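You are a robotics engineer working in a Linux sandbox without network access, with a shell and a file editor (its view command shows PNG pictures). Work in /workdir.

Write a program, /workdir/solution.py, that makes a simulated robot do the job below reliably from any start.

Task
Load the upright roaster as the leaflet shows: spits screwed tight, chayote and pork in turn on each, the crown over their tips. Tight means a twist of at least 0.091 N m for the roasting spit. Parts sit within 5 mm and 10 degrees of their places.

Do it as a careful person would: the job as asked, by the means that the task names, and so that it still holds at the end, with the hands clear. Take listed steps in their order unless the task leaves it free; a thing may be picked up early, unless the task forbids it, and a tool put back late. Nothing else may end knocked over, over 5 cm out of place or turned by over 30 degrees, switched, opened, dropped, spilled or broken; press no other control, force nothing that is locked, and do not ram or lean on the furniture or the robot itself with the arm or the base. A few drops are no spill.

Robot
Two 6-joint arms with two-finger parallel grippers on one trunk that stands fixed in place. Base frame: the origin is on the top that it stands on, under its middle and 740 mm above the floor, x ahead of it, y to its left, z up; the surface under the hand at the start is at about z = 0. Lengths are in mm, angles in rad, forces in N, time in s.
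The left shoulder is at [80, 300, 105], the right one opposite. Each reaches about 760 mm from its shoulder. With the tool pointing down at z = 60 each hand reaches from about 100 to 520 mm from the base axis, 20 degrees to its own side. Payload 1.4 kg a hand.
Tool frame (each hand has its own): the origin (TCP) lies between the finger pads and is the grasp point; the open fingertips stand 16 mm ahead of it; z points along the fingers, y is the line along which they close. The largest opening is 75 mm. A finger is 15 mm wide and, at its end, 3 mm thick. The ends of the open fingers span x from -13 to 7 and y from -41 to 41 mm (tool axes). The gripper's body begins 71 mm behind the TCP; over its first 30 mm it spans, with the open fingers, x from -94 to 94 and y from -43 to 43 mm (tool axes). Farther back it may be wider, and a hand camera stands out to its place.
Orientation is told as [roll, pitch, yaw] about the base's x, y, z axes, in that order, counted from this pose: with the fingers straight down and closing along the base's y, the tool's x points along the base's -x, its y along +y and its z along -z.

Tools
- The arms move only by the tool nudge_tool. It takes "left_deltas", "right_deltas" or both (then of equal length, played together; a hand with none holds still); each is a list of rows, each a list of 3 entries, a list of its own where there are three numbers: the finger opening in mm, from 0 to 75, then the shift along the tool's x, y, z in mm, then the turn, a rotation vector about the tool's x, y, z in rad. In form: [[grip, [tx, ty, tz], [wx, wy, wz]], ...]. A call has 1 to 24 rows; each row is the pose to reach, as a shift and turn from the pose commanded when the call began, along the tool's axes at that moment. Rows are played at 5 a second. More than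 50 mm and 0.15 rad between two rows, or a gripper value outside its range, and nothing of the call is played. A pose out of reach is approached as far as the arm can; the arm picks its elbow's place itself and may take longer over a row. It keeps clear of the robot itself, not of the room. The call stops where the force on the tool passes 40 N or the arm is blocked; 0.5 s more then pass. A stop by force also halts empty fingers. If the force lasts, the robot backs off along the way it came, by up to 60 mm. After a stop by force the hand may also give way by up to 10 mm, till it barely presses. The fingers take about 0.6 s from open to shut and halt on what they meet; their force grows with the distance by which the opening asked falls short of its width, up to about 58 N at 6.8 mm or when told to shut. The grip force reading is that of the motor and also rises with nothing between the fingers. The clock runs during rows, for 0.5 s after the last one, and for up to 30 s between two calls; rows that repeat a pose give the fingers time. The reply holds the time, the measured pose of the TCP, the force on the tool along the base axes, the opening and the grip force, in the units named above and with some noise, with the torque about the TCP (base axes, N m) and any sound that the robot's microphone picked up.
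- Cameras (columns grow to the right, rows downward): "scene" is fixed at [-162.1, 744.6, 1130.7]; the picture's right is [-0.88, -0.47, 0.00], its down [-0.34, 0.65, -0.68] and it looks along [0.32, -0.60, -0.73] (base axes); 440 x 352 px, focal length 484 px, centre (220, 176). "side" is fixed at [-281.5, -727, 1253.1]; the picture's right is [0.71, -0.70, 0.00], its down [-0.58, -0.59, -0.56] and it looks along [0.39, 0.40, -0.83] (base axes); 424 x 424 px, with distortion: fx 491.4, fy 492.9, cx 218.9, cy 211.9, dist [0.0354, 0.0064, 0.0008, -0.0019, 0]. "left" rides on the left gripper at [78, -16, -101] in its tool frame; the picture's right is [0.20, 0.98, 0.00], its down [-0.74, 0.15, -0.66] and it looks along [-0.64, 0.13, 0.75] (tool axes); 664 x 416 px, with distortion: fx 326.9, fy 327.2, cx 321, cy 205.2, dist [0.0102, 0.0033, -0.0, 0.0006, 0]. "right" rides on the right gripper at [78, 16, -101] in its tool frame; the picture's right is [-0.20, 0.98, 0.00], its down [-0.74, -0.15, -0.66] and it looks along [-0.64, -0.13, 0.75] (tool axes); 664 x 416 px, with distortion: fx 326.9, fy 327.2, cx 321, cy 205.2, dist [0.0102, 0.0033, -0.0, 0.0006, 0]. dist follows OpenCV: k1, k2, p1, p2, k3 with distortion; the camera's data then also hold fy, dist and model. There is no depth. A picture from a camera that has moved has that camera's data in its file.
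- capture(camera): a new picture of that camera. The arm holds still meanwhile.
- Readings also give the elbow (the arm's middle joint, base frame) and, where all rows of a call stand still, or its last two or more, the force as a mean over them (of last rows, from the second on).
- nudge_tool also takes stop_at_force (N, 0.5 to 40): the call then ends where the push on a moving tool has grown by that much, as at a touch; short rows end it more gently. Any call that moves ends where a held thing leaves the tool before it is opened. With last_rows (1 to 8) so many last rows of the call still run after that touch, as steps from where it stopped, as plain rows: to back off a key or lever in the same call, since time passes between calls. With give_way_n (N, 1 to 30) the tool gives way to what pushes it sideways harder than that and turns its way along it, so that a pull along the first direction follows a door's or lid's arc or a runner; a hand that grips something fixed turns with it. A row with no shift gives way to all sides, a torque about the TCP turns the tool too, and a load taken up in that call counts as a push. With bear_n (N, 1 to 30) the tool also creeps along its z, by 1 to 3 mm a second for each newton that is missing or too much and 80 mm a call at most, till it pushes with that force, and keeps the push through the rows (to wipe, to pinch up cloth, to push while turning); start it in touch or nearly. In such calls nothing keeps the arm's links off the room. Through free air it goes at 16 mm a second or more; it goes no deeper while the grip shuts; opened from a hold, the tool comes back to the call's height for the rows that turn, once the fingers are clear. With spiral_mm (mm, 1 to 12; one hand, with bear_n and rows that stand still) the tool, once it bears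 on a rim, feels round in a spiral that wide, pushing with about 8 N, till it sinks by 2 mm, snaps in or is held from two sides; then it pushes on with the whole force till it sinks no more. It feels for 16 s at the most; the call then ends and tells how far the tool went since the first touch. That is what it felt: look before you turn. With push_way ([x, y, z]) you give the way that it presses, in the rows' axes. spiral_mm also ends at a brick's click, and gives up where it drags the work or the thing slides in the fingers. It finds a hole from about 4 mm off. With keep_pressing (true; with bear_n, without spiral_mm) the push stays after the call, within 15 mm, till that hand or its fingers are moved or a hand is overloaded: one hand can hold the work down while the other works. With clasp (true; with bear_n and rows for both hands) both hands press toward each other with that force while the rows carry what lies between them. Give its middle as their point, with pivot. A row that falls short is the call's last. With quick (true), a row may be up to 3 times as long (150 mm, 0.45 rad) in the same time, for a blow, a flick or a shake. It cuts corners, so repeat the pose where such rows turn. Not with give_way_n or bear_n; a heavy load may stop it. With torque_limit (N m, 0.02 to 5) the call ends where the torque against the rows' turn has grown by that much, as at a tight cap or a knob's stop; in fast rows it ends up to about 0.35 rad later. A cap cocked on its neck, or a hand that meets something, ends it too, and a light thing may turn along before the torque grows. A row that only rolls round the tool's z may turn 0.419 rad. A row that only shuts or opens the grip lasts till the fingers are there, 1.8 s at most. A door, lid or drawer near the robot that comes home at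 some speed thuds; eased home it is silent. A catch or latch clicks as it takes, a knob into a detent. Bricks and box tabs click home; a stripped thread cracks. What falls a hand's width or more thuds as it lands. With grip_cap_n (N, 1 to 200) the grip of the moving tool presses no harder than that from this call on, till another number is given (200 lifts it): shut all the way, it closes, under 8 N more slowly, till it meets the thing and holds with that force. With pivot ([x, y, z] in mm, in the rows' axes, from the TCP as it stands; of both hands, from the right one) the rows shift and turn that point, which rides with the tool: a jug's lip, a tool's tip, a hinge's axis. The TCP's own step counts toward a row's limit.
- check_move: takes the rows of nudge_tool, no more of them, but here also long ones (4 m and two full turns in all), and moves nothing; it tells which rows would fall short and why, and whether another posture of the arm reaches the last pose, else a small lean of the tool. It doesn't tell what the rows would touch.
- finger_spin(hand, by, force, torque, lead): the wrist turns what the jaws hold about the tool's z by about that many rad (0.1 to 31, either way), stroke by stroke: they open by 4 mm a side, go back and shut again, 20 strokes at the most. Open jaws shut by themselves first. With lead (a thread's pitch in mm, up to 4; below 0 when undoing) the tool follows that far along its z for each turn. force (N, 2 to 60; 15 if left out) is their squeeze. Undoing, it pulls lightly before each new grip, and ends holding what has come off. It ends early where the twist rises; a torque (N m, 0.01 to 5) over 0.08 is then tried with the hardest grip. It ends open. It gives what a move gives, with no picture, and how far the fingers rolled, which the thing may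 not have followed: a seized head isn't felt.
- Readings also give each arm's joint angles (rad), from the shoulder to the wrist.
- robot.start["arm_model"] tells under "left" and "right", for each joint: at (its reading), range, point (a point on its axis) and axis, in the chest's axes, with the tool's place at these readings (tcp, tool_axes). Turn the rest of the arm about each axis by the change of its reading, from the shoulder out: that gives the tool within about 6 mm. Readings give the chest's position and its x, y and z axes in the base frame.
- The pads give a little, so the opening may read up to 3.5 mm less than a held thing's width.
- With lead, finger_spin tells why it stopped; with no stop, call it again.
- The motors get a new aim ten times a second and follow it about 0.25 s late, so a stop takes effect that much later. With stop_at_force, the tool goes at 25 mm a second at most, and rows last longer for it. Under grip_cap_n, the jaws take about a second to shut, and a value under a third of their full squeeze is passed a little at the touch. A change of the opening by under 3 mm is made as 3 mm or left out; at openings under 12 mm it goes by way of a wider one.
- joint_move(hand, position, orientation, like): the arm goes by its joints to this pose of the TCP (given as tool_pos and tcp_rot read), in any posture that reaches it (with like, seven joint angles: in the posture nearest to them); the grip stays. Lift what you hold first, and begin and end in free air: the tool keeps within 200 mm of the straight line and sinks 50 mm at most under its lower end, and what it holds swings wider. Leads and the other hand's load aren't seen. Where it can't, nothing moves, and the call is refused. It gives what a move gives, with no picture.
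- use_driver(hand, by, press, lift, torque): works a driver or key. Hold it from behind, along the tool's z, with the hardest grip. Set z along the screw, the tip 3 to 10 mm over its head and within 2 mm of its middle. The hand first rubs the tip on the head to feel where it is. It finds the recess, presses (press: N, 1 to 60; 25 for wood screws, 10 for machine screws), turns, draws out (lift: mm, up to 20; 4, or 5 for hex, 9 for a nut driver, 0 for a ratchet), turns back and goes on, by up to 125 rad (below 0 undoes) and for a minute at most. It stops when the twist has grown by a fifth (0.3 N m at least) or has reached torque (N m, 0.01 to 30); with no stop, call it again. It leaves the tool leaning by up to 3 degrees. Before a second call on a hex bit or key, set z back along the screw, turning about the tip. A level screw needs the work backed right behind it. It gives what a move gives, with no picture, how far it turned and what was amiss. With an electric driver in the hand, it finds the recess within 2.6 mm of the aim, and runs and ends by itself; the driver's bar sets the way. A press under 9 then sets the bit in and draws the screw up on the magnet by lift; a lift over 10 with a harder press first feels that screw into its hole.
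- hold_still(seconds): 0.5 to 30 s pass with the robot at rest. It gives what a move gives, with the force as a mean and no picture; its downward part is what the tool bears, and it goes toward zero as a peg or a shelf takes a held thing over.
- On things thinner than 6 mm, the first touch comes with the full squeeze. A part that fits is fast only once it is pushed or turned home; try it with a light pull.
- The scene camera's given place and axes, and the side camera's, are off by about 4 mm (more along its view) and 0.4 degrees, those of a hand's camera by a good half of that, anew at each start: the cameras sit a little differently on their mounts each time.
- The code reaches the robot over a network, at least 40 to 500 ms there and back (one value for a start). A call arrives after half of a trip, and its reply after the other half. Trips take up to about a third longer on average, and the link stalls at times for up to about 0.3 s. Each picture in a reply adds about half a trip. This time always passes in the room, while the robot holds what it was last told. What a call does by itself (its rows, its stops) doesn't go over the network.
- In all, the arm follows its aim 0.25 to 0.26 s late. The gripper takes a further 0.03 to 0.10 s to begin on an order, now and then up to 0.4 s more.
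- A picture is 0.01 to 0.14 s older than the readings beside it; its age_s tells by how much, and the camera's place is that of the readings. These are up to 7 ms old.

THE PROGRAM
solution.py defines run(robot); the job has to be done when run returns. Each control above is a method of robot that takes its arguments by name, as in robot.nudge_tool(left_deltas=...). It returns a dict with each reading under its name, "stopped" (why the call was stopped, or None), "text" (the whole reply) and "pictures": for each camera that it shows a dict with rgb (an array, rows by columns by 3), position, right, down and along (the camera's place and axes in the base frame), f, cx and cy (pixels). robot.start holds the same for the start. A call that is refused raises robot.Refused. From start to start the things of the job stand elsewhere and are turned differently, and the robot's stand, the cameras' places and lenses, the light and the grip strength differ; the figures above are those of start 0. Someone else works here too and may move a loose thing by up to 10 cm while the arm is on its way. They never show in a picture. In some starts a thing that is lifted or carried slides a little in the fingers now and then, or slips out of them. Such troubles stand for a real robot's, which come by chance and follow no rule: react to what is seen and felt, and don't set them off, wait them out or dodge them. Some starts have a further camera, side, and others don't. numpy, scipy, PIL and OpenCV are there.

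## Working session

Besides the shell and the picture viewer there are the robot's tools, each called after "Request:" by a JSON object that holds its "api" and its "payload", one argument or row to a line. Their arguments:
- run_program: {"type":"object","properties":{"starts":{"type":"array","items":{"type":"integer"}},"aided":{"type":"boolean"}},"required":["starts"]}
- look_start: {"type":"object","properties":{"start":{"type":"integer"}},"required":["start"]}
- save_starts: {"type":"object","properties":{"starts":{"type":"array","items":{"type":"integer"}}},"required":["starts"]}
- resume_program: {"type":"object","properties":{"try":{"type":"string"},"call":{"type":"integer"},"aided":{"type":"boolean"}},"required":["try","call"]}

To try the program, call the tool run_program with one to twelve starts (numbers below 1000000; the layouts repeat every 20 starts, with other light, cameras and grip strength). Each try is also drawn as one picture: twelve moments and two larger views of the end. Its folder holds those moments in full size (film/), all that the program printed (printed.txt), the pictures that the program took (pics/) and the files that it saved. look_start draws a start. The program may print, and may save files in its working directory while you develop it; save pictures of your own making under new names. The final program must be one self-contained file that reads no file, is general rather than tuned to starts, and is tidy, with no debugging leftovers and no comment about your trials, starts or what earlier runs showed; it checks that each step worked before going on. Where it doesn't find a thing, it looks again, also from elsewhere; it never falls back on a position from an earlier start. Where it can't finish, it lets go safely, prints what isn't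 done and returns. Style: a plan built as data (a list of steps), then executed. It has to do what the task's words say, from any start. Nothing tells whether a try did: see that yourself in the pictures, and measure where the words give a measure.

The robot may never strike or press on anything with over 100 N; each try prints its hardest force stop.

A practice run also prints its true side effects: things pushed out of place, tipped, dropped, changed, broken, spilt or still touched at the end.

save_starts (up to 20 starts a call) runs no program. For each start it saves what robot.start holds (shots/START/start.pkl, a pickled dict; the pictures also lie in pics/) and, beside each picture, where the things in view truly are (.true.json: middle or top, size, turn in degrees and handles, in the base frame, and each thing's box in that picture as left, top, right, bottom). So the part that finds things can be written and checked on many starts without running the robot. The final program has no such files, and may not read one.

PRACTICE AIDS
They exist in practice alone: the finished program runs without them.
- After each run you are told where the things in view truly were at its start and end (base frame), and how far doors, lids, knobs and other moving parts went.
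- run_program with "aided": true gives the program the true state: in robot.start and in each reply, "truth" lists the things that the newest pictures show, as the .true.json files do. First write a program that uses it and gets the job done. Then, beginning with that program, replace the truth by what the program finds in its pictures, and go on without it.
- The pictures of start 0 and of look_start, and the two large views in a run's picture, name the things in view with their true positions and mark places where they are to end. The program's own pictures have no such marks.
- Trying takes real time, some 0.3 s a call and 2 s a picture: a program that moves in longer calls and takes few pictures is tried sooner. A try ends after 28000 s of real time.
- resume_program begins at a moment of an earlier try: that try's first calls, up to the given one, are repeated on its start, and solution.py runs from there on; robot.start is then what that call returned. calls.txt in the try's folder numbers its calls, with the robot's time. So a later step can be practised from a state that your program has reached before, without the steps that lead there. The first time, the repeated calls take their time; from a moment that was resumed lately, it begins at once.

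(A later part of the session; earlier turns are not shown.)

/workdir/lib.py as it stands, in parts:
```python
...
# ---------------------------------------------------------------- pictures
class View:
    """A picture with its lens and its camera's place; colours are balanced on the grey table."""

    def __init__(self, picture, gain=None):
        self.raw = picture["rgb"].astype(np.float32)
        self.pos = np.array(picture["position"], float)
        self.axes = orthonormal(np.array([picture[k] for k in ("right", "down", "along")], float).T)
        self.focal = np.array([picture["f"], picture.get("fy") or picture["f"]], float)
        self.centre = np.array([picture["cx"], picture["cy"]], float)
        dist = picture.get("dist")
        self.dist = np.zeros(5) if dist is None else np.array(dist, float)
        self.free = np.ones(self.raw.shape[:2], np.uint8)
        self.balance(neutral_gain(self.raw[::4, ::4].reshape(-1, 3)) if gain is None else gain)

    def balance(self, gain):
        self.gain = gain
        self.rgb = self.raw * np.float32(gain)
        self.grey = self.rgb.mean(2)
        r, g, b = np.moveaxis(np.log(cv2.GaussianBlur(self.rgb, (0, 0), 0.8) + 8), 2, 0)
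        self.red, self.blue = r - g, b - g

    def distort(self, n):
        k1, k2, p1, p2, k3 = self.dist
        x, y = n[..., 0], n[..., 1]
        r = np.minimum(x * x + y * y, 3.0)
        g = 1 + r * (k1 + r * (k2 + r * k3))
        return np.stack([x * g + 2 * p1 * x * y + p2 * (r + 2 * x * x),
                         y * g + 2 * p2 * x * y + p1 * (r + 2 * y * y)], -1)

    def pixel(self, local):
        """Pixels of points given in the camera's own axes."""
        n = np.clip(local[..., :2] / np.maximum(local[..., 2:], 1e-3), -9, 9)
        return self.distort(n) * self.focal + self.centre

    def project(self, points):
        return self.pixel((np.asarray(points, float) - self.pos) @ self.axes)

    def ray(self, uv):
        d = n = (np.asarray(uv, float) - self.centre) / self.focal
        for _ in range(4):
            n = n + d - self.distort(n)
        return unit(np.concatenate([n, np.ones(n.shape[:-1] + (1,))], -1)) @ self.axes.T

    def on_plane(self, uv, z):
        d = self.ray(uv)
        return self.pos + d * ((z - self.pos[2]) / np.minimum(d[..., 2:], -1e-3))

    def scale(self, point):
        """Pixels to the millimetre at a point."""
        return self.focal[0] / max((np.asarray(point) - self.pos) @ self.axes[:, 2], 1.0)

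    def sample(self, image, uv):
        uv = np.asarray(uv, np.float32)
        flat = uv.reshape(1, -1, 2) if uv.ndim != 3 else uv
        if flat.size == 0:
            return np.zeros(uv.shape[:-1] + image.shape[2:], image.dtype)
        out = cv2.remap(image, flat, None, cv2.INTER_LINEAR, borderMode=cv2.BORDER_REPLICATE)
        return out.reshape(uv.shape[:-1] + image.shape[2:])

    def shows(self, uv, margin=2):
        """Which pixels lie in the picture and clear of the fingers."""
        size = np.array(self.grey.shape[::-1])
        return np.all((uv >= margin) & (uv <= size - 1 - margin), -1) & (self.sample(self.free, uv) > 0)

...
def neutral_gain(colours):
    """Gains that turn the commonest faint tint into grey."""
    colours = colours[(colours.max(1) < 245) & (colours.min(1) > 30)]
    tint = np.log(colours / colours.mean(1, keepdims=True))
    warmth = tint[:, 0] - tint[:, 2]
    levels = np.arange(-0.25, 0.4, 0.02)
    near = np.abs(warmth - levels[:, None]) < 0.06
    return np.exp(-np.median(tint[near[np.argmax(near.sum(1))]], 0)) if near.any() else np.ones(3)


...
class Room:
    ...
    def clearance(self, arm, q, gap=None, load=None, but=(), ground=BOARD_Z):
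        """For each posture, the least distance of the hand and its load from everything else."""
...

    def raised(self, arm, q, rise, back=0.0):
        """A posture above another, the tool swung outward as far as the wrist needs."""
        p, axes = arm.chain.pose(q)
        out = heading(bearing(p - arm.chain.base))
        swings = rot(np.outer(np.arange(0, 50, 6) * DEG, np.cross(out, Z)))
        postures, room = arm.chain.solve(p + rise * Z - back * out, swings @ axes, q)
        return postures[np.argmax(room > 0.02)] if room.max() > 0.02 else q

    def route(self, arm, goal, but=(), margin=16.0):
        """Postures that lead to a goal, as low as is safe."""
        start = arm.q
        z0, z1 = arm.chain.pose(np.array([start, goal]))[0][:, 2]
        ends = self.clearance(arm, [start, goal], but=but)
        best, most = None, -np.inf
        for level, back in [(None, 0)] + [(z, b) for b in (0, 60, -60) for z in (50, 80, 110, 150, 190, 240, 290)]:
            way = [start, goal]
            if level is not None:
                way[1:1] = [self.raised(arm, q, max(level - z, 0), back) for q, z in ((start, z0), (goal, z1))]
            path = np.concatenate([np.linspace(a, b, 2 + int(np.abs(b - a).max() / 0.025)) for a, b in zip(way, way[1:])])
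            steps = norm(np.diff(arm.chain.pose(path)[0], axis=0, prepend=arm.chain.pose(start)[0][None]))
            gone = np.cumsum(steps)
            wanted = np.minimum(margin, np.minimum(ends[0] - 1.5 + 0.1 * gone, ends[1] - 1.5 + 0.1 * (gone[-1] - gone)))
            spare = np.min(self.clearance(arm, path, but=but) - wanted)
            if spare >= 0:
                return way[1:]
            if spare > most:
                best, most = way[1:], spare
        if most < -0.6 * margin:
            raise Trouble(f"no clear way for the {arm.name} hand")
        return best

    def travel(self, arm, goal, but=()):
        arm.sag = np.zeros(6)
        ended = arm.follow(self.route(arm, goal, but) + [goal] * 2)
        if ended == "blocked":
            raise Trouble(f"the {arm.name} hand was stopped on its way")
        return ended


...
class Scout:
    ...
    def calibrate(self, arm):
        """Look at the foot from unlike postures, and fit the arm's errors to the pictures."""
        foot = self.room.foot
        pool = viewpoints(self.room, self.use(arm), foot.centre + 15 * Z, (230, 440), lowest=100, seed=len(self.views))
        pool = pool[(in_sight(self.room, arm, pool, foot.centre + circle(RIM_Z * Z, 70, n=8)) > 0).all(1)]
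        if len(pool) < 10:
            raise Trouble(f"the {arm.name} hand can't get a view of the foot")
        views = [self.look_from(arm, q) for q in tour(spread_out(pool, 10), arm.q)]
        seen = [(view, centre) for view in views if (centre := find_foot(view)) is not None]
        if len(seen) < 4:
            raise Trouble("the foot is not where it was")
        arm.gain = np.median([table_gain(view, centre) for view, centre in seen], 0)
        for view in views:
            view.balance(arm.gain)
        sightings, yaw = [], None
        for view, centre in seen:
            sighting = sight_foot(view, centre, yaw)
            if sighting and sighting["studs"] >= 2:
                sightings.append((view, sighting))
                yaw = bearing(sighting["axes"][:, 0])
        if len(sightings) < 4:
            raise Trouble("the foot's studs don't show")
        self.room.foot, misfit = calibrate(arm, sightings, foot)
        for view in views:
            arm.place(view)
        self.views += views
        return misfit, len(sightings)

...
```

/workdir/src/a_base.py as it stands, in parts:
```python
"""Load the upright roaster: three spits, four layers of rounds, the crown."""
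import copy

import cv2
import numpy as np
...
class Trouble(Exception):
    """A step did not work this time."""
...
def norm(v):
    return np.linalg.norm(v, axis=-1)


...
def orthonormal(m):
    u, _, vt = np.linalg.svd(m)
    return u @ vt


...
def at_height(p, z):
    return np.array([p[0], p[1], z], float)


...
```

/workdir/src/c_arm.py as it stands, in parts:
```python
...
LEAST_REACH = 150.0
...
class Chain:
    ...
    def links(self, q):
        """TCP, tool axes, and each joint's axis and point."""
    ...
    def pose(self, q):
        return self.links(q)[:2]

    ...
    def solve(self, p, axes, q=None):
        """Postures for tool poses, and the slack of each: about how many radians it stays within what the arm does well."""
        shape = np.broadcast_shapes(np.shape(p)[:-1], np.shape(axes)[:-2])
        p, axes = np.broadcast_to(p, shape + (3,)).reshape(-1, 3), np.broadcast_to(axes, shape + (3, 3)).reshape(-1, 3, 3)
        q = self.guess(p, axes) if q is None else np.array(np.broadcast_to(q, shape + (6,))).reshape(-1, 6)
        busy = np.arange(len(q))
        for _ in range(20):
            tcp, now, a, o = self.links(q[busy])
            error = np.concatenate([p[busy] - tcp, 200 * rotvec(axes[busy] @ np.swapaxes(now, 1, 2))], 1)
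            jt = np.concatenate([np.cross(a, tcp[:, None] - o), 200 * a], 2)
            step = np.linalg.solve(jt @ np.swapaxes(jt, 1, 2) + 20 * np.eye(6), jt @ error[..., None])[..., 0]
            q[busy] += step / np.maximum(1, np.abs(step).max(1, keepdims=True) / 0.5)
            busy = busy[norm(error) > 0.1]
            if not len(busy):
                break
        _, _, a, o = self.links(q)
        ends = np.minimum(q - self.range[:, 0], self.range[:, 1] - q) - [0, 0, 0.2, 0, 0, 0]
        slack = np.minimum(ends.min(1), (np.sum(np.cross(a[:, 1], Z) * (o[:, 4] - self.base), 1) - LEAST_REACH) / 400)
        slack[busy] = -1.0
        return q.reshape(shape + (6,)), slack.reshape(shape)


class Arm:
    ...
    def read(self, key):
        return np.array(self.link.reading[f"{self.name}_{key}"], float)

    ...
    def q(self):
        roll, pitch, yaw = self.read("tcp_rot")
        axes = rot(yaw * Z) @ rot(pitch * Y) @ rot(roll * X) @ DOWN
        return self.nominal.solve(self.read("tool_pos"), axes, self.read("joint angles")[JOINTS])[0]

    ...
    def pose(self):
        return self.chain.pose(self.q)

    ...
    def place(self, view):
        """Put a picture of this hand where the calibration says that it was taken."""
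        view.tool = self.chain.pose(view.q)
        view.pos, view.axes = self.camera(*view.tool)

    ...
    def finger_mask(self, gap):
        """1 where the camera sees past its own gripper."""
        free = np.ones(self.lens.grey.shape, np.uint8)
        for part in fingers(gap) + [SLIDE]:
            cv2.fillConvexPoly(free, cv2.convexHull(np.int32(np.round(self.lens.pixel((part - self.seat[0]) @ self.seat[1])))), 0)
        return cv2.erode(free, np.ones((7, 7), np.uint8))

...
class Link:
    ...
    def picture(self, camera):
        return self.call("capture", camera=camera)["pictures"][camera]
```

```bash
cd /workdir
python3 - <<'E'
p='/workdir/src/c_arm.py'; s=open(p).read()
s=s.replace('''        _, _, a, o = self.links(q)
        ends = np.minimum(q - self.range[:, 0], self.range[:, 1] - q) - [0, 0, 0.2, 0, 0, 0]
        slack = np.minimum(ends.min(1), (np.sum(np.cross(a[:, 1], Z) * (o[:, 4] - self.base), 1) - LEAST_REACH) / 400)
        slack[busy] = -1.0
        return q.reshape(shape + (6,)), slack.reshape(shape)
''','''        slack = self.slack(q)
        slack[busy] = -1.0
        return q.reshape(shape + (6,)), slack.reshape(shape)

    def slack(self, q):
        """About how many radians postures stay from the joints' ends, from full stretch and from the first axis."""
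        _, _, a, o = self.links(q)
        ends = np.minimum(q - self.range[:, 0], self.range[:, 1] - q) - [0, 0, 0.2, 0, 0, 0]
        return np.minimum(ends.min(1), (np.sum(np.cross(a[:, 1], Z) * (o[:, 4] - self.base), 1) - LEAST_REACH) / 400)
''').replace("Postures for tool poses, and the slack of each: about how many radians it stays within what the arm does well.","Postures for tool poses, and the slack of each (below 0: out of reach).")
s=s.replace("self.lens.grey.shape","self.lens.raw.shape[:2]")
open(p,'w').write(s)

p='/workdir/src/e_room.py'; s=open(p).read()
a=s.index('    def route('); b=s.index('    def travel(')
s=s[:a]+'''    def detours(self, arm, start, goal):
        """Ways from one posture to another: straight, then ever higher, then by random postures on the way."""
        yield []
        heights = arm.chain.pose(np.array([start, goal]))[0][:, 2]
        chance = np.random.default_rng(0)
        for level in (50, 80, 110, 150, 190, 240):
            ends = [self.raised(arm, q, max(level - z, 0)) for q, z in zip((start, goal), heights)]
            yield ends
        for level in (0, 80, 130, 190) * 40:
            ends = [self.raised(arm, q, max(level - z, 0)) for q, z in zip((start, goal), heights)]
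            middles = (ends[0] + ends[1]) / 2 + chance.normal(0, 0.35, (30, 6))
            middles = middles[arm.chain.slack(middles) > 0.03]
            if len(middles):
                yield [ends[0], middles[np.argmax(self.clearance(arm, middles))], ends[1]]

    def route(self, arm, goal, but=(), margin=16.0):
        """Postures that lead to a goal, as low as is safe."""
        start = arm.q
        ends = self.clearance(arm, [start, goal], but=but) - 1.5
        best, most = None, -np.inf
        for between in self.detours(arm, start, goal):
            way = [start, *between, goal]
            path = np.concatenate([np.linspace(a, b, 2 + int(np.abs(b - a).max() / 0.025)) for a, b in zip(way, way[1:])])
            p = arm.chain.pose(path)[0]
            gone = np.cumsum(norm(np.diff(p, axis=0, prepend=p[:1])))
            wanted = np.minimum(margin, np.minimum(ends[0] + 0.1 * gone, ends[1] + 0.1 * (gone[-1] - gone)))
            spare = np.min(self.clearance(arm, path, but=but) - wanted)
            if spare >= 0:
                return [*between, goal]
            if spare > most:
                best, most = [*between, goal], spare
        if most < -0.5 * margin:
            raise Trouble(f"no clear way for the {arm.name} hand")
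        return best

'''+s[b:]
s=s.replace("def raised(self, arm, q, rise, back=0.0):","def raised(self, arm, q, rise):").replace("p + rise * Z - back * out, swings","p + rise * Z, swings")
s=s.replace('''        return postures[np.argmax(room > 0.02)] if room.max() > 0.02 else q''','''        return postures[np.argmax(slack > 0.01)] if rise > 0 and slack.max() > 0.01 else q''').replace("postures, room = arm.chain","postures, slack = arm.chain")
open(p,'w').write(s)

p='/workdir/src/b_view.py'; s=open(p).read()
a=s.index('class View:'); b=s.index('    def distort(')
s=s[:a]+'''class View:
    """A picture with its lens and its camera's place; colours are balanced on the grey table."""

    def __init__(self, picture, gain=None):
        self.raw = np.asarray(picture["rgb"], np.uint8)
        self.pos = np.array(picture["position"], float)
        self.axes = orthonormal(np.array([picture[k] for k in ("right", "down", "along")], float).T)
        self.focal = np.array([picture["f"], picture.get("fy") or picture["f"]], float)
        self.centre = np.array([picture["cx"], picture["cy"]], float)
        dist = picture.get("dist")
        self.dist = np.zeros(5) if dist is None else np.array(dist, float)
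        self.free = np.ones(self.raw.shape[:2], np.uint8)
        self.gain = neutral_gain(self.raw[::4, ::4].reshape(-1, 3)) if gain is None else gain

    def shed(self):
        """Drop the layers made from the picture; they are made again when needed."""
        for name, member in vars(View).items():
            if isinstance(member, cached_property):
                vars(self).pop(name, None)

    @cached_property
    def rgb(self):
        return self.raw * np.float32(self.gain)

    @cached_property
    def grey(self):
        return self.rgb.mean(2)

    @cached_property
    def logs(self):
        return np.log(cv2.GaussianBlur(self.rgb, (0, 0), 0.8) + 8)

    @property
    def red(self):
        return self.logs[..., 0] - self.logs[..., 1]

    @property
    def blue(self):
        return self.logs[..., 2] - self.logs[..., 1]

'''+s[b:]
s=s.replace("self.grey.shape[::-1]","self.free.shape[::-1]").replace("    colours = colours[(colours.max(1) < 245) & (colours.min(1) > 30)]","    colours = colours[(colours.max(1) < 245) & (colours.min(1) > 30)].astype(float)")
open(p,'w').write(s)
p='/workdir/src/a_base.py'; s=open(p).read()
s=s.replace("import copy\n","import copy\nfrom functools import cached_property\n"); open(p,'w').write(s)
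p='/workdir/src/g_job.py'; s=open(p).read()
s=s.replace("            view.balance(arm.gain)\n","            view.gain = arm.gain\n            view.shed()\n").replace("            arm.place(view)\n","            arm.place(view)\n            view.shed()\n")
open(p,'w').write(s)
E
python3 build.py
cat > ds.py <<'E'
import pickle,sys,time,glob
from lib import *
np.set_printoptions(precision=2,suppress=True,linewidth=170)
SETS=['runs/024_start20','runs/024_start35']+[f'runs/025_start{i}' for i in (22,23,25,27,29)]
def mk(d):
    v=View.__new__(View); v.raw=d['rgb']
    for k in ('pos','axes','focal','centre','dist','free','tool','gain'): setattr(v,k,d[k])
    return v
def load(run):
    D=pickle.load(open(f'{run}/data.pkl','rb')); D['views']=[mk(d) for d in D['views']]; D['close']=[mk(d) for d in D['close']]
    c=[t for t in D['things'] if 'foot' in t['name']][0]['centre']; D['shift']=D['foot'][0]-at_height(c,0); return D
def bgr(v): return np.clip(v.rgb[...,::-1],0,255).astype(np.uint8).copy()
def sheet(ims,cols,path='v/a.png',scale=1):
    h=max(i.shape[0] for i in ims); w=max(i.shape[1] for i in ims)
    ims=[np.pad(i if i.ndim==3 else np.dstack([i]*3),((0,h-i.shape[0]+2),(0,w-i.shape[1]+2),(0,0))) for i in ims]
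    while len(ims)%cols: ims.append(ims[0]*0)
    im=np.vstack([np.hstack(ims[i:i+cols]) for i in range(0,len(ims),cols)])
    cv2.imwrite(path,cv2.resize(im,None,fx=scale,fy=scale,interpolation=cv2.INTER_AREA if scale<1 else cv2.INTER_CUBIC))
def crop(v,p,mm=70,px=200,draw=()):
    u=v.project(p); k=px/(2*mm*v.scale(p)); M=np.array([[k,0,px/2-k*u[0]],[0,k,px/2-k*u[1]]])
    im=cv2.warpAffine(bgr(v),M,(px,px),flags=cv2.INTER_CUBIC)
    for pts,col in draw:
        for a in v.project(np.reshape(pts,(-1,3)))@M[:,:2].T+M[:,2]:
            if 0<=a[0]<px-1 and 0<=a[1]<px-1: im[int(a[1]+.5),int(a[0]+.5)]=col
    return im
E
cat > t16.py <<'E'
from ds import *
ims=[]
for run in SETS[:6]:
    D=load(run); c=D['foot'][0]
    G=np.moveaxis(np.mgrid[80:640:2,c[1]-600:c[1]+600:2,10:11][...,0],0,-1).astype(float)
    acc=np.zeros(G.shape); W=np.zeros(G.shape[:2])+1e-9
    for v in D['views']:
        uv=v.project(G); d=G-v.pos; w=v.shows(uv)*((-d[...,2]/norm(d))*327/norm(d))**4*((d@v.axes[:,2])>30)
        acc+=w[...,None]*v.sample(v.rgb,uv); W+=w; v.shed()
    ims.append(np.clip(acc/W[...,None],0,255).astype(np.uint8)[::-1,::-1,::-1])
sheet(ims,3)
E
python3 t16.py
```

```text
(no output)
```

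View /workdir/v/a.png

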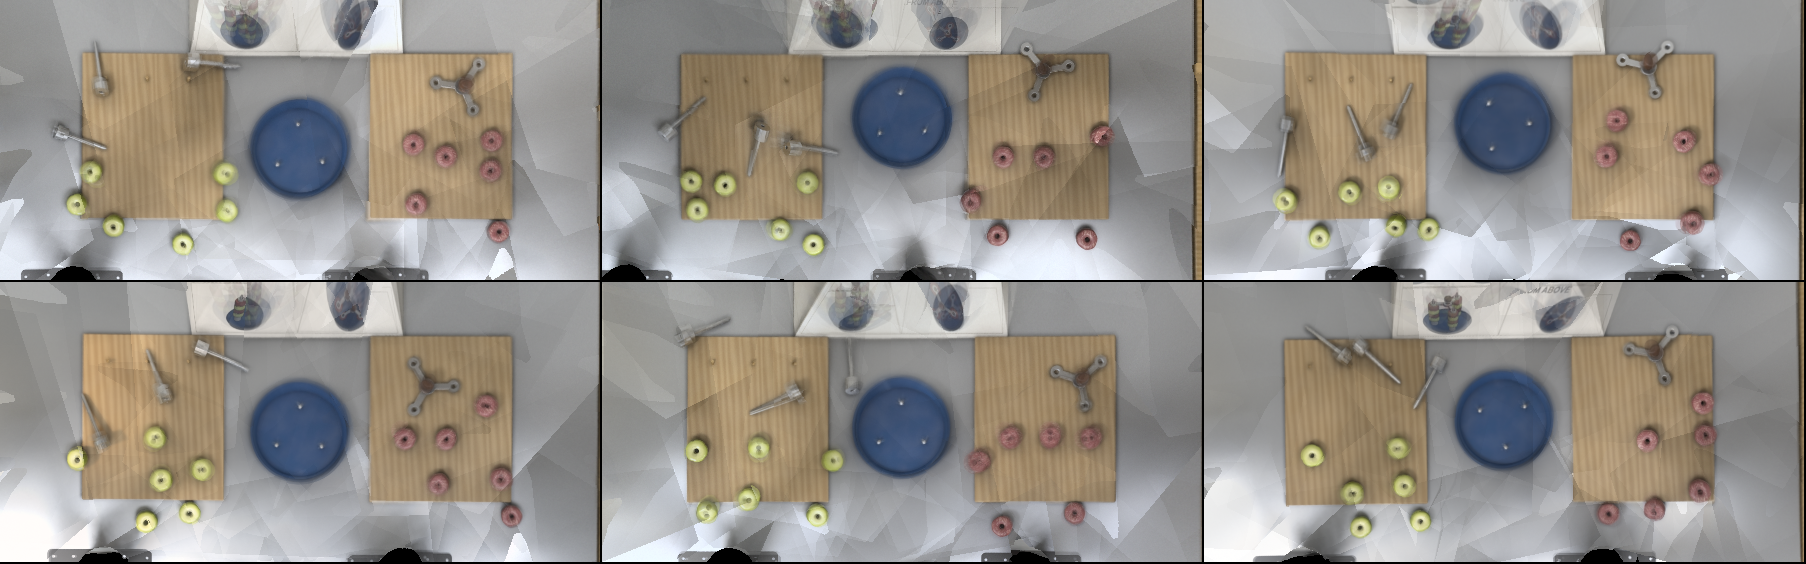

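```bash
cd /workdir; ls; ls src; wc -l src/*; cat build.py; cat src/a_base.py src/b_view.py
```

```text
__pycache__
build.py
cal.py
cal2.py
cal3.py
collect.py
dev.py
ds.py
exp.py
fing.py
last.sh
lib.py
mont.py
pics
runs
shots
solution.py
src
start0
t1.py
t10.py
t11.py
t12.py
t13.py
t14.py
t15.py
t16.py
t2.py
t3.py
t4.py
t5.py
t6.py
t7.py
t8.py
t9.py
up.py
v
a_base.py
b_view.py
c_arm.py
d_foot.py
e_room.py
f_cal.py
g_job.py
  102 src/a_base.py
  147 src/b_view.py
  250 src/c_arm.py
  162 src/d_foot.py
  118 src/e_room.py
   68 src/f_cal.py
   80 src/g_job.py
  927 total
import glob,sys
src=''.join(open(f).read() for f in sorted(glob.glob('/workdir/src/*.py'))).rstrip()+'\n'
open('/workdir/lib.py','w').write(src)
if 'final' in sys.argv: open('/workdir/solution.py','w').write(src)
"""Load the upright roaster: three spits, four layers of rounds, the crown."""
import copy
from functools import cached_property

import cv2
import numpy as np
from scipy import ndimage
from scipy.spatial import ConvexHull

# ---------------------------------------------------------------- the parts (mm)
FOOT_R, RIM_Z, FLOOR_Z = 98.0, 22.0, 8.0
STUD_CIRCLE, STUD_R, STUD_H = 52.0, 3.0, 12.0
NUT_R, NUT_H, ROD_R, SPIT_L = 14.0, 22.0, 3.0, 112.0
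ROUND_R, ROUND_H, HOLE_R = 20.0, 17.0, 5.0
BOARD_Z = 10.0

# ---------------------------------------------------------------- the robot
HANDS = ("left", "right")
JOINTS = [0, 1, 3, 4, 5, 6]
TIP_Z, OPEN = 16.0, 75.0
DOWN = np.diag([-1.0, 1.0, -1.0])
X, Y, Z = np.eye(3)
DEG = np.pi / 180


class Trouble(Exception):
    """A step did not work this time."""


# ---------------------------------------------------------------- geometry
def norm(v):
    return np.linalg.norm(v, axis=-1)


def unit(v):
    v = np.asarray(v, float)
    return v / np.maximum(norm(v), 1e-12)[..., None]


def skew(v):
    m = np.zeros(v.shape + (3,))
    m[..., 2, 1], m[..., 0, 2], m[..., 1, 0] = v[..., 0], v[..., 1], v[..., 2]
    return m - np.swapaxes(m, -1, -2)


def rot(v):
    """Rotation matrices of rotation vectors."""
    v = np.asarray(v, float)
    a = norm(v)[..., None, None]
    k = skew(unit(v))
    return np.eye(3) + np.sin(a) * k + (1 - np.cos(a)) * (k @ k)


def rotvec(m):
    """Rotation vectors of rotation matrices."""
    v = np.stack([m[..., 2, 1] - m[..., 1, 2], m[..., 0, 2] - m[..., 2, 0], m[..., 1, 0] - m[..., 0, 1]], -1)
    return unit(v) * np.arctan2(norm(v), np.trace(m, axis1=-2, axis2=-1) - 1)[..., None]


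def turn_onto(a, b):
    """The least rotation that takes direction a to direction b."""
    c = np.cross(unit(a), unit(b))
    return rot(unit(c) * np.arctan2(norm(c), np.dot(unit(a), unit(b))))


def orthonormal(m):
    u, _, vt = np.linalg.svd(m)
    return u @ vt


def wrap(a, period=2 * np.pi):
    return (a + period / 2) % period - period / 2


def heading(a):
    a = np.asarray(a, float)
    return np.stack([np.cos(a), np.sin(a), 0 * a], -1)


def bearing(v):
    return np.arctan2(v[..., 1], v[..., 0])


def at_height(p, z):
    return np.array([p[0], p[1], z], float)


def apart(a, b):
    """Distance seen from above."""
    return norm(np.asarray(a)[..., :2] - np.asarray(b)[..., :2])


def circle(centre, radius, axis=Z, n=48):
    return centre + radius * heading(np.arange(n) * 2 * np.pi / n) @ turn_onto(Z, axis).T


def tool_axes(yaw, pitch=0.0, lean=0.0):
    """Fingers down, heading along yaw, swung forward by pitch and to the left by lean."""
    yaw, pitch, lean = (np.asarray(a, float)[..., None] for a in np.broadcast_arrays(yaw, pitch, lean))
    return rot(yaw * Z) @ rot(-pitch * Y) @ rot(lean * X) @ DOWN


# ---------------------------------------------------------------- pictures
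class View:
    """A picture with its lens and its camera's place; colours are balanced on the grey table."""

    def __init__(self, picture, gain=None):
        self.raw = np.asarray(picture["rgb"], np.uint8)
        self.pos = np.array(picture["position"], float)
        self.axes = orthonormal(np.array([picture[k] for k in ("right", "down", "along")], float).T)
        self.focal = np.array([picture["f"], picture.get("fy") or picture["f"]], float)
        self.centre = np.array([picture["cx"], picture["cy"]], float)
        dist = picture.get("dist")
        self.dist = np.zeros(5) if dist is None else np.array(dist, float)
        self.free = np.ones(self.raw.shape[:2], np.uint8)
        self.gain = neutral_gain(self.raw[::4, ::4].reshape(-1, 3)) if gain is None else gain

    def shed(self):
        """Drop the layers made from the picture; they are made again when needed."""
        for name, member in vars(View).items():
            if isinstance(member, cached_property):
                vars(self).pop(name, None)

    @cached_property
    def rgb(self):
        return self.raw * np.float32(self.gain)

    @cached_property
    def grey(self):
        return self.rgb.mean(2)

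    @cached_property
    def logs(self):
        return np.log(cv2.GaussianBlur(self.rgb, (0, 0), 0.8) + 8)

    @property
    def red(self):
        return self.logs[..., 0] - self.logs[..., 1]

    @property
    def blue(self):
        return self.logs[..., 2] - self.logs[..., 1]

    def distort(self, n):
        k1, k2, p1, p2, k3 = self.dist
        x, y = n[..., 0], n[..., 1]
        r = np.minimum(x * x + y * y, 3.0)
        g = 1 + r * (k1 + r * (k2 + r * k3))
        return np.stack([x * g + 2 * p1 * x * y + p2 * (r + 2 * x * x),
                         y * g + 2 * p2 * x * y + p1 * (r + 2 * y * y)], -1)

    def pixel(self, local):
        """Pixels of points given in the camera's own axes."""
        n = np.clip(local[..., :2] / np.maximum(local[..., 2:], 1e-3), -9, 9)
        return self.distort(n) * self.focal + self.centre

    def project(self, points):
        return self.pixel((np.asarray(points, float) - self.pos) @ self.axes)

    def ray(self, uv):
        d = n = (np.asarray(uv, float) - self.centre) / self.focal
        for _ in range(4):
            n = n + d - self.distort(n)
        return unit(np.concatenate([n, np.ones(n.shape[:-1] + (1,))], -1)) @ self.axes.T

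    def on_plane(self, uv, z):
        d = self.ray(uv)
        return self.pos + d * ((z - self.pos[2]) / np.minimum(d[..., 2:], -1e-3))

    def scale(self, point):
        """Pixels to the millimetre at a point."""
        return self.focal[0] / max((np.asarray(point) - self.pos) @ self.axes[:, 2], 1.0)

    def sample(self, image, uv):
        uv = np.asarray(uv, np.float32)
        flat = uv.reshape(1, -1, 2) if uv.ndim != 3 else uv
        if flat.size == 0:
            return np.zeros(uv.shape[:-1] + image.shape[2:], image.dtype)
        out = cv2.remap(image, flat, None, cv2.INTER_LINEAR, borderMode=cv2.BORDER_REPLICATE)
        return out.reshape(uv.shape[:-1] + image.shape[2:])

    def shows(self, uv, margin=2):
        """Which pixels lie in the picture and clear of the fingers."""
        size = np.array(self.free.shape[::-1])
        return np.all((uv >= margin) & (uv <= size - 1 - margin), -1) & (self.sample(self.free, uv) > 0)

    def edges(self, image, uv, normals, reach, least):
        """The strongest fall of an image along each normal: its pixel, and whether there is one."""
        s = np.arange(-reach - 2, reach + 2.01, 0.5)
        side = normals[:, ::-1] * [1, -1]
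        line = uv[:, None] + normals[:, None] * s[:, None]
        profile = sum(self.sample(image, line + k * side[:, None]) for k in (-1, 0, 1)) / 3
        fall = -2 * ndimage.gaussian_filter1d(profile, 1.5, axis=1, order=1)
        k = 4 + np.argmax(fall[:, 4:-4] * (1 - 0.4 * (s[4:-4] / reach) ** 2), 1)
        a, b, c = (fall[np.arange(len(k)), k + i] for i in (-1, 0, 1))
        shift = np.clip(0.5 * (a - c) / np.minimum(a - 2 * b + c, -1e-9), -1, 1)
        found = uv + normals * (s[k] + 0.5 * shift)[:, None]
        return found, (b > least) & (b >= np.maximum(a, c)) & self.shows(found) & self.shows(uv)


def neutral_gain(colours):
    """Gains that turn the commonest faint tint into grey."""
    colours = colours[(colours.max(1) < 245) & (colours.min(1) > 30)].astype(float)
    tint = np.log(colours / colours.mean(1, keepdims=True))
    warmth = tint[:, 0] - tint[:, 2]
    levels = np.arange(-0.25, 0.4, 0.02)
    near = np.abs(warmth - levels[:, None]) < 0.06
    return np.exp(-np.median(tint[near[np.argmax(near.sum(1))]], 0)) if near.any() else np.ones(3)


def outward(uv):
    """Unit normals of a closed convex outline."""
    t = np.roll(uv, -1, 0) - np.roll(uv, 1, 0)
    n = unit(t[:, ::-1] * [1, -1])
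    return n if np.sum(n * (uv - uv.mean(0))) > 0 else -n


def blobs(mask, least):
    """The connected patches of a mask, largest first."""
    count, labels, stats, _ = cv2.connectedComponentsWithStats(mask.astype(np.uint8))
    order = 1 + np.argsort(-stats[1:count, cv2.CC_STAT_AREA])
    return [labels == i for i in order if stats[i, cv2.CC_STAT_AREA] >= least]


def opened(mask, size=3):
    return cv2.morphologyEx(mask.astype(np.uint8), cv2.MORPH_OPEN, np.ones((size, size), np.uint8)) > 0


def centroid(mask):
    return np.argwhere(mask).mean(0)[::-1]


def outline(mask):
    contours, _ = cv2.findContours(mask.astype(np.uint8), cv2.RETR_EXTERNAL, cv2.CHAIN_APPROX_NONE)
    return max(contours, key=len)[:, 0].astype(float)


def robust_fit(residuals, x, steps, prior, mean=None, soft=0.7, rounds=6):
    """Gauss-Newton with Cauchy weights and a Gaussian prior; gives the fit, its residuals and information."""
    x, prior = np.array(x, float), 1 / np.asarray(prior, float) ** 2
    mean = np.zeros(len(x)) if mean is None else mean
    for _ in range(rounds):
        r = residuals(x)
        jac = np.stack([(residuals(x + d) - r) / s for d, s in zip(np.diag(steps), steps)], -1)
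        weighted = jac.T / (1 + (r / soft) ** 2)
        x -= np.linalg.solve(weighted @ jac + np.diag(prior), weighted @ r + prior * (x - mean))
    return x, residuals(x), weighted @ jac
```

```bash
cd /workdir; cat src/c_arm.py
```

```text
# ---------------------------------------------------------------- the arms
def slab(*edges):
    """Corners of a convex piece of the hand, from edges (x, z, least y, greatest y) in tool axes."""
    return np.array([[x, y, z] for x, z, *ys in edges for y in ys], float)


FINGER = (slab((7, 16, 0, 3), (-6, 16, 0, 3), (8, -16, 0, 7), (-43, -16, 0, 7)),
          slab((8, -16, 0, 7), (-43, -16, 0, 7), (9, -54, 0, 26), (9, -68, 0, 26), (-96, -44, 0, 26), (-96, -68, 0, 26)))
SLIDE = slab((8, -60, -48, 48), (-96, -60, -48, 48), (0, -130, -34, 34), (-96, -130, -34, 34))
CAMERA = slab((76, -100, -40, 40), (92, -85, -40, 40), (107, -102, -40, 40), (90, -120, -40, 40))
BRACKET = slab((-15, -104, -14, 14), (-15, -118, -14, 14), (80, -100, -22, 22), (80, -112, -22, 22))
WRIST = slab((-8, -130, -36, 36), (-80, -130, -36, 36), (-8, -270, -36, 36), (-80, -270, -36, 36))
LEAST_REACH = 150.0
HAND_BALLS = np.array([[-10, 0, -20], [-45, -25, -65], [-45, 25, -65], [-44, 0, -110], [20, 0, -110], [80, 0, -105]])


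def fingers(gap):
    return [(part + gap / 2 * Y) * [1, side, 1] for side in (-1, 1) for part in FINGER]


class Chain:
    """An arm's kinematics; all methods take whole batches of postures."""

    def __init__(self, model, chest, chest_axes):
        self.at, self.range = np.array(model["at"])[JOINTS], np.array(model["range"])[JOINTS]
        self.points = np.array(model["point"])[JOINTS] @ chest_axes + chest
        self.axes = unit(np.array(model["axis"])[JOINTS] @ chest_axes)
        self.tcp = np.array(model["tcp"]) @ chest_axes + chest
        self.tool = orthonormal((np.array(model["tool_axes"]) @ chest_axes).T)
        self.base = self.points[0]

    def bent(self, offsets, tilt, shift, about):
        """This chain with its joints' zeros off and its base tilted, so placed that at one posture its TCP is off by a shift."""
        chain, turn = copy.copy(self), rot([*tilt, 0])
        chain.at, chain.axes, chain.tool = self.at - offsets, self.axes @ turn.T, turn @ self.tool
        move = self.pose(about)[0] + shift - turn @ self.pose(about + offsets)[0]
        chain.points, chain.tcp = self.points @ turn.T + move, turn @ self.tcp + move
        return chain

    def links(self, q):
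        """TCP, tool axes, and each joint's axis and point."""
        q = np.asarray(q, float)
        turns = rot(self.axes * (q - self.at)[..., None])
        m, t = np.broadcast_to(np.eye(3), q.shape[:-1] + (3, 3)), np.zeros(q.shape[:-1] + (3,))
        axes, points = [], []
        for i in range(6):
            axes.append(m @ self.axes[i])
            points.append(m @ self.points[i] + t)
            m = m @ turns[..., i, :, :]
            t = points[-1] - m @ self.points[i]
        return m @ self.tcp + t, m @ self.tool, np.stack(axes, -2), np.stack(points, -2)

    def pose(self, q):
        return self.links(q)[:2]

    def guess(self, p, axes):
        wrist = p + axes @ (self.tool.T @ (self.points[5] - self.tcp))
        swing = bearing(wrist - self.base)
        q = np.tile([0.0, 0.3, 1.5, 1.0, np.pi / 2, 0.0], swing.shape + (1,))
        q[..., 0] = self.at[0] + np.sign(self.axes[0, 2]) * (swing - bearing(self.points[5] - self.base))
        closing = np.einsum("...ij,...i->...j", rot(swing[..., None] * Z), axes[..., 1])
        q[..., 5] = np.sign(self.axes[5, 2]) * wrap(bearing(closing) - np.pi / 2)
        return q

    def solve(self, p, axes, q=None):
        """Postures for tool poses, and the slack of each (below 0: out of reach)."""
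        shape = np.broadcast_shapes(np.shape(p)[:-1], np.shape(axes)[:-2])
        p, axes = np.broadcast_to(p, shape + (3,)).reshape(-1, 3), np.broadcast_to(axes, shape + (3, 3)).reshape(-1, 3, 3)
        q = self.guess(p, axes) if q is None else np.array(np.broadcast_to(q, shape + (6,))).reshape(-1, 6)
        busy = np.arange(len(q))
        for _ in range(20):
            tcp, now, a, o = self.links(q[busy])
            error = np.concatenate([p[busy] - tcp, 200 * rotvec(axes[busy] @ np.swapaxes(now, 1, 2))], 1)
            jt = np.concatenate([np.cross(a, tcp[:, None] - o), 200 * a], 2)
            step = np.linalg.solve(jt @ np.swapaxes(jt, 1, 2) + 20 * np.eye(6), jt @ error[..., None])[..., 0]
            q[busy] += step / np.maximum(1, np.abs(step).max(1, keepdims=True) / 0.5)
            busy = busy[norm(error) > 0.1]
            if not len(busy):
                break
        slack = self.slack(q)
        slack[busy] = -1.0
        return q.reshape(shape + (6,)), slack.reshape(shape)

    def slack(self, q):
        """About how many radians postures stay from the joints' ends, from full stretch and from the first axis."""
        _, _, a, o = self.links(q)
        ends = np.minimum(q - self.range[:, 0], self.range[:, 1] - q) - [0, 0, 0.2, 0, 0, 0]
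        return np.minimum(ends.min(1), (np.sum(np.cross(a[:, 1], Z) * (o[:, 4] - self.base), 1) - LEAST_REACH) / 400)


class Arm:
    """One arm. Postures are joint readings; the chain turns them into true poses, the nominal chain into read ones."""

    LAG = np.array([0.06, 0.1, 0.1, 0.3, 0.35, 0.35]) * DEG

    def __init__(self, link, name):
        self.link, self.name = link, name
        self.side = 1 if name == "left" else -1
        start = link.reading
        self.chain = self.nominal = Chain(start["arm_model"][name], np.array(start["chest position"]), np.array(start["chest axes"]))
        self.lens = View(start["pictures"][name])
        self.seat = self.nominal_seat = self.chain.tool.T @ (self.lens.pos - self.chain.tcp), self.chain.tool.T @ self.lens.axes
        self.gain, self.aim, self.sag = None, self.q, np.zeros(6)
        self.opening, self.load = OPEN, np.zeros((0, 4))

    def read(self, key):
        return np.array(self.link.reading[f"{self.name}_{key}"], float)

    @property
    def q(self):
        roll, pitch, yaw = self.read("tcp_rot")
        axes = rot(yaw * Z) @ rot(pitch * Y) @ rot(roll * X) @ DOWN
        return self.nominal.solve(self.read("tool_pos"), axes, self.read("joint angles")[JOINTS])[0]

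    @property
    def gap(self):
        return float(self.read("finger_gap"))

    def pose(self):
        return self.chain.pose(self.q)

    def posture(self, p, axes):
        q, slack = self.chain.solve(p, axes, self.q)
        if np.min(slack) < -0.005:
            raise Trouble(f"the {self.name} hand doesn't reach there")
        return q

    def body(self, q=None, hand=True):
        """Balls round the arm's links."""
        p, axes, _, joints = self.chain.links(self.q if q is None else q)
        t = np.linspace(0, 1, 7)[:, None]
        links = [joints[..., i, None, :] * (1 - t) + joints[..., i + 1, None, :] * t for i in (1, 2)]
        if hand:
            links += [joints[..., 4:, :], p[..., None, :] + HAND_BALLS @ np.swapaxes(axes, -1, -2)]
        centres = np.concatenate(links, -2)
        return np.concatenate([centres, np.full(centres.shape[:-1] + (1,), 46.0)], -1)

    def camera(self, p, axes):
        """The hand camera's place and axes for a tool pose."""
        return p + axes @ self.seat[0], axes @ self.seat[1]

    def place(self, view):
        """Put a picture of this hand where the calibration says that it was taken."""
        view.tool = self.chain.pose(view.q)
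        view.pos, view.axes = self.camera(*view.tool)

    def look(self):
        view = View(self.link.picture(self.name), self.gain)
        axes = view.axes @ self.nominal_seat[1].T
        view.q = self.nominal.solve(view.pos - axes @ self.nominal_seat[0], axes, self.q)[0]
        view.gap = self.gap
        view.free = self.finger_mask(view.gap)
        self.place(view)
        return view

    def finger_mask(self, gap):
        """1 where the camera sees past its own gripper."""
        free = np.ones(self.lens.raw.shape[:2], np.uint8)
        for part in fingers(gap) + [SLIDE]:
            cv2.fillConvexPoly(free, cv2.convexHull(np.int32(np.round(self.lens.pixel((part - self.seat[0]) @ self.seat[1])))), 0)
        return cv2.erode(free, np.ones((7, 7), np.uint8))

    def play(self, postures, **options):
        """Send postures as rows. Gives what ended the move early: None, "touch", "lost" or "blocked"."""
        lo, hi = self.chain.range.T
        postures = np.clip(postures, lo + 0.003, hi - 0.003)
        for first in range(0, len(postures), 24):
            part = postures[first:first + 24]
            (p0, axes0), (p, axes) = self.nominal.pose(self.aim), self.nominal.pose(part)
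            rows = [[float(self.opening), a.tolist(), b.tolist()] for a, b in zip((p - p0) @ axes0, rotvec(axes0.T @ axes))]
            reply = self.link.call("nudge_tool", **{self.name + "_deltas": rows}, **options)
            why = str(reply["stopped"] or "")
            if why or "out of reach" in reply["text"]:
                self.rest()
                return "lost" if "left the tool" in why else "touch" if "as was asked" in why else "blocked"
            self.aim = part[-1]
        return None

    def follow(self, postures, step=35.0, **options):
        """Play postures, filled in so that no row is too long."""
        rows = [self.aim]
        for q in postures:
            (p0, p1), (a0, a1) = self.chain.pose(np.array([rows[-1], q]))
            n = max(norm(p1 - p0) / step, norm(rotvec(a0.T @ a1)) / 0.12, np.abs(q - rows[-1]).max() / 0.12, 1)
            while True:
                line = np.linspace(rows[-1], q, int(np.ceil(n)) + 1)
                p, axes = self.chain.pose(line)
                if norm(np.diff(p, axis=0)).max() < 48 and norm(rotvec(np.swapaxes(axes[:-1], 1, 2) @ axes[1:])).max() < 0.145:
                    break
                n += 1
            rows.extend(line[1:])
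        return self.play(rows[1:], **options)

    def trace(self, p, axes, rest=1, **options):
        """Lead the tool through close poses, each joint's aim ahead by what its friction holds back."""
        path = self.posture(p, axes)
        path = path + self.sag + self.LAG * np.tanh(np.diff(path, axis=0, prepend=self.q[None]) / (0.03 * DEG))
        return self.follow(list(path) + [path[-1]] * rest, step=45.0, **options)

    def line(self, p, axes=None, step=8.0, **options):
        p0, axes0 = self.pose()
        turn = np.zeros(3) if axes is None else rotvec(axes0.T @ axes)
        n = int(np.ceil(max(norm(p - p0) / step, norm(turn) / 0.08, 1)))
        t = np.arange(1, n + 1)[:, None] / n
        return self.trace(p0 + t * (p - p0), axes0 @ rot(t * turn), **options)

    def settle(self, p, axes, point=np.zeros(3), within=1.0):
        """In free air, creep onto a pose till a point of the tool is close to where it should be."""
        for creep in range(5):
            now, now_axes = self.pose()
            if norm(now + now_axes @ point - p - axes @ point) < within + 0.15 * creep:
                break
            if creep:
                self.sag = np.clip(self.sag + 0.6 * (self.posture(p, axes) - self.q), -1.5 * DEG, 1.5 * DEG)
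            if ended := self.line(p, axes, step=4.0, rest=2):
                return ended
        return None

    def rest(self):
        """Make the pose that the hand has reached its command."""
        aim = self.q
        self.link.call("joint_move", hand=self.name, position=self.read("tool_pos").tolist(),
                       orientation=self.read("tcp_rot").tolist(), like=self.read("joint angles").tolist())
        self.aim = aim

    def grip(self, opening, newtons=200):
        """Open or shut the fingers where they stand; gives the gap."""
        self.opening = opening
        self.play([self.aim] * (2 if opening > self.gap else 6), grip_cap_n=newtons)
        return self.gap


class Link:
    """The robot, with its newest readings."""

    def __init__(self, robot):
        self.robot, self.reading = robot, dict(robot.start)

    def call(self, control, **arguments):
        try:
            reply = getattr(self.robot, control)(**arguments)
        except self.robot.Refused as refusal:
            raise Trouble(f"{control} was refused: {refusal}") from None
        self.reading.update({k: v for k, v in reply.items() if k != "pictures"})
        return reply

    def picture(self, camera):
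        return self.call("capture", camera=camera)["pictures"][camera]
```

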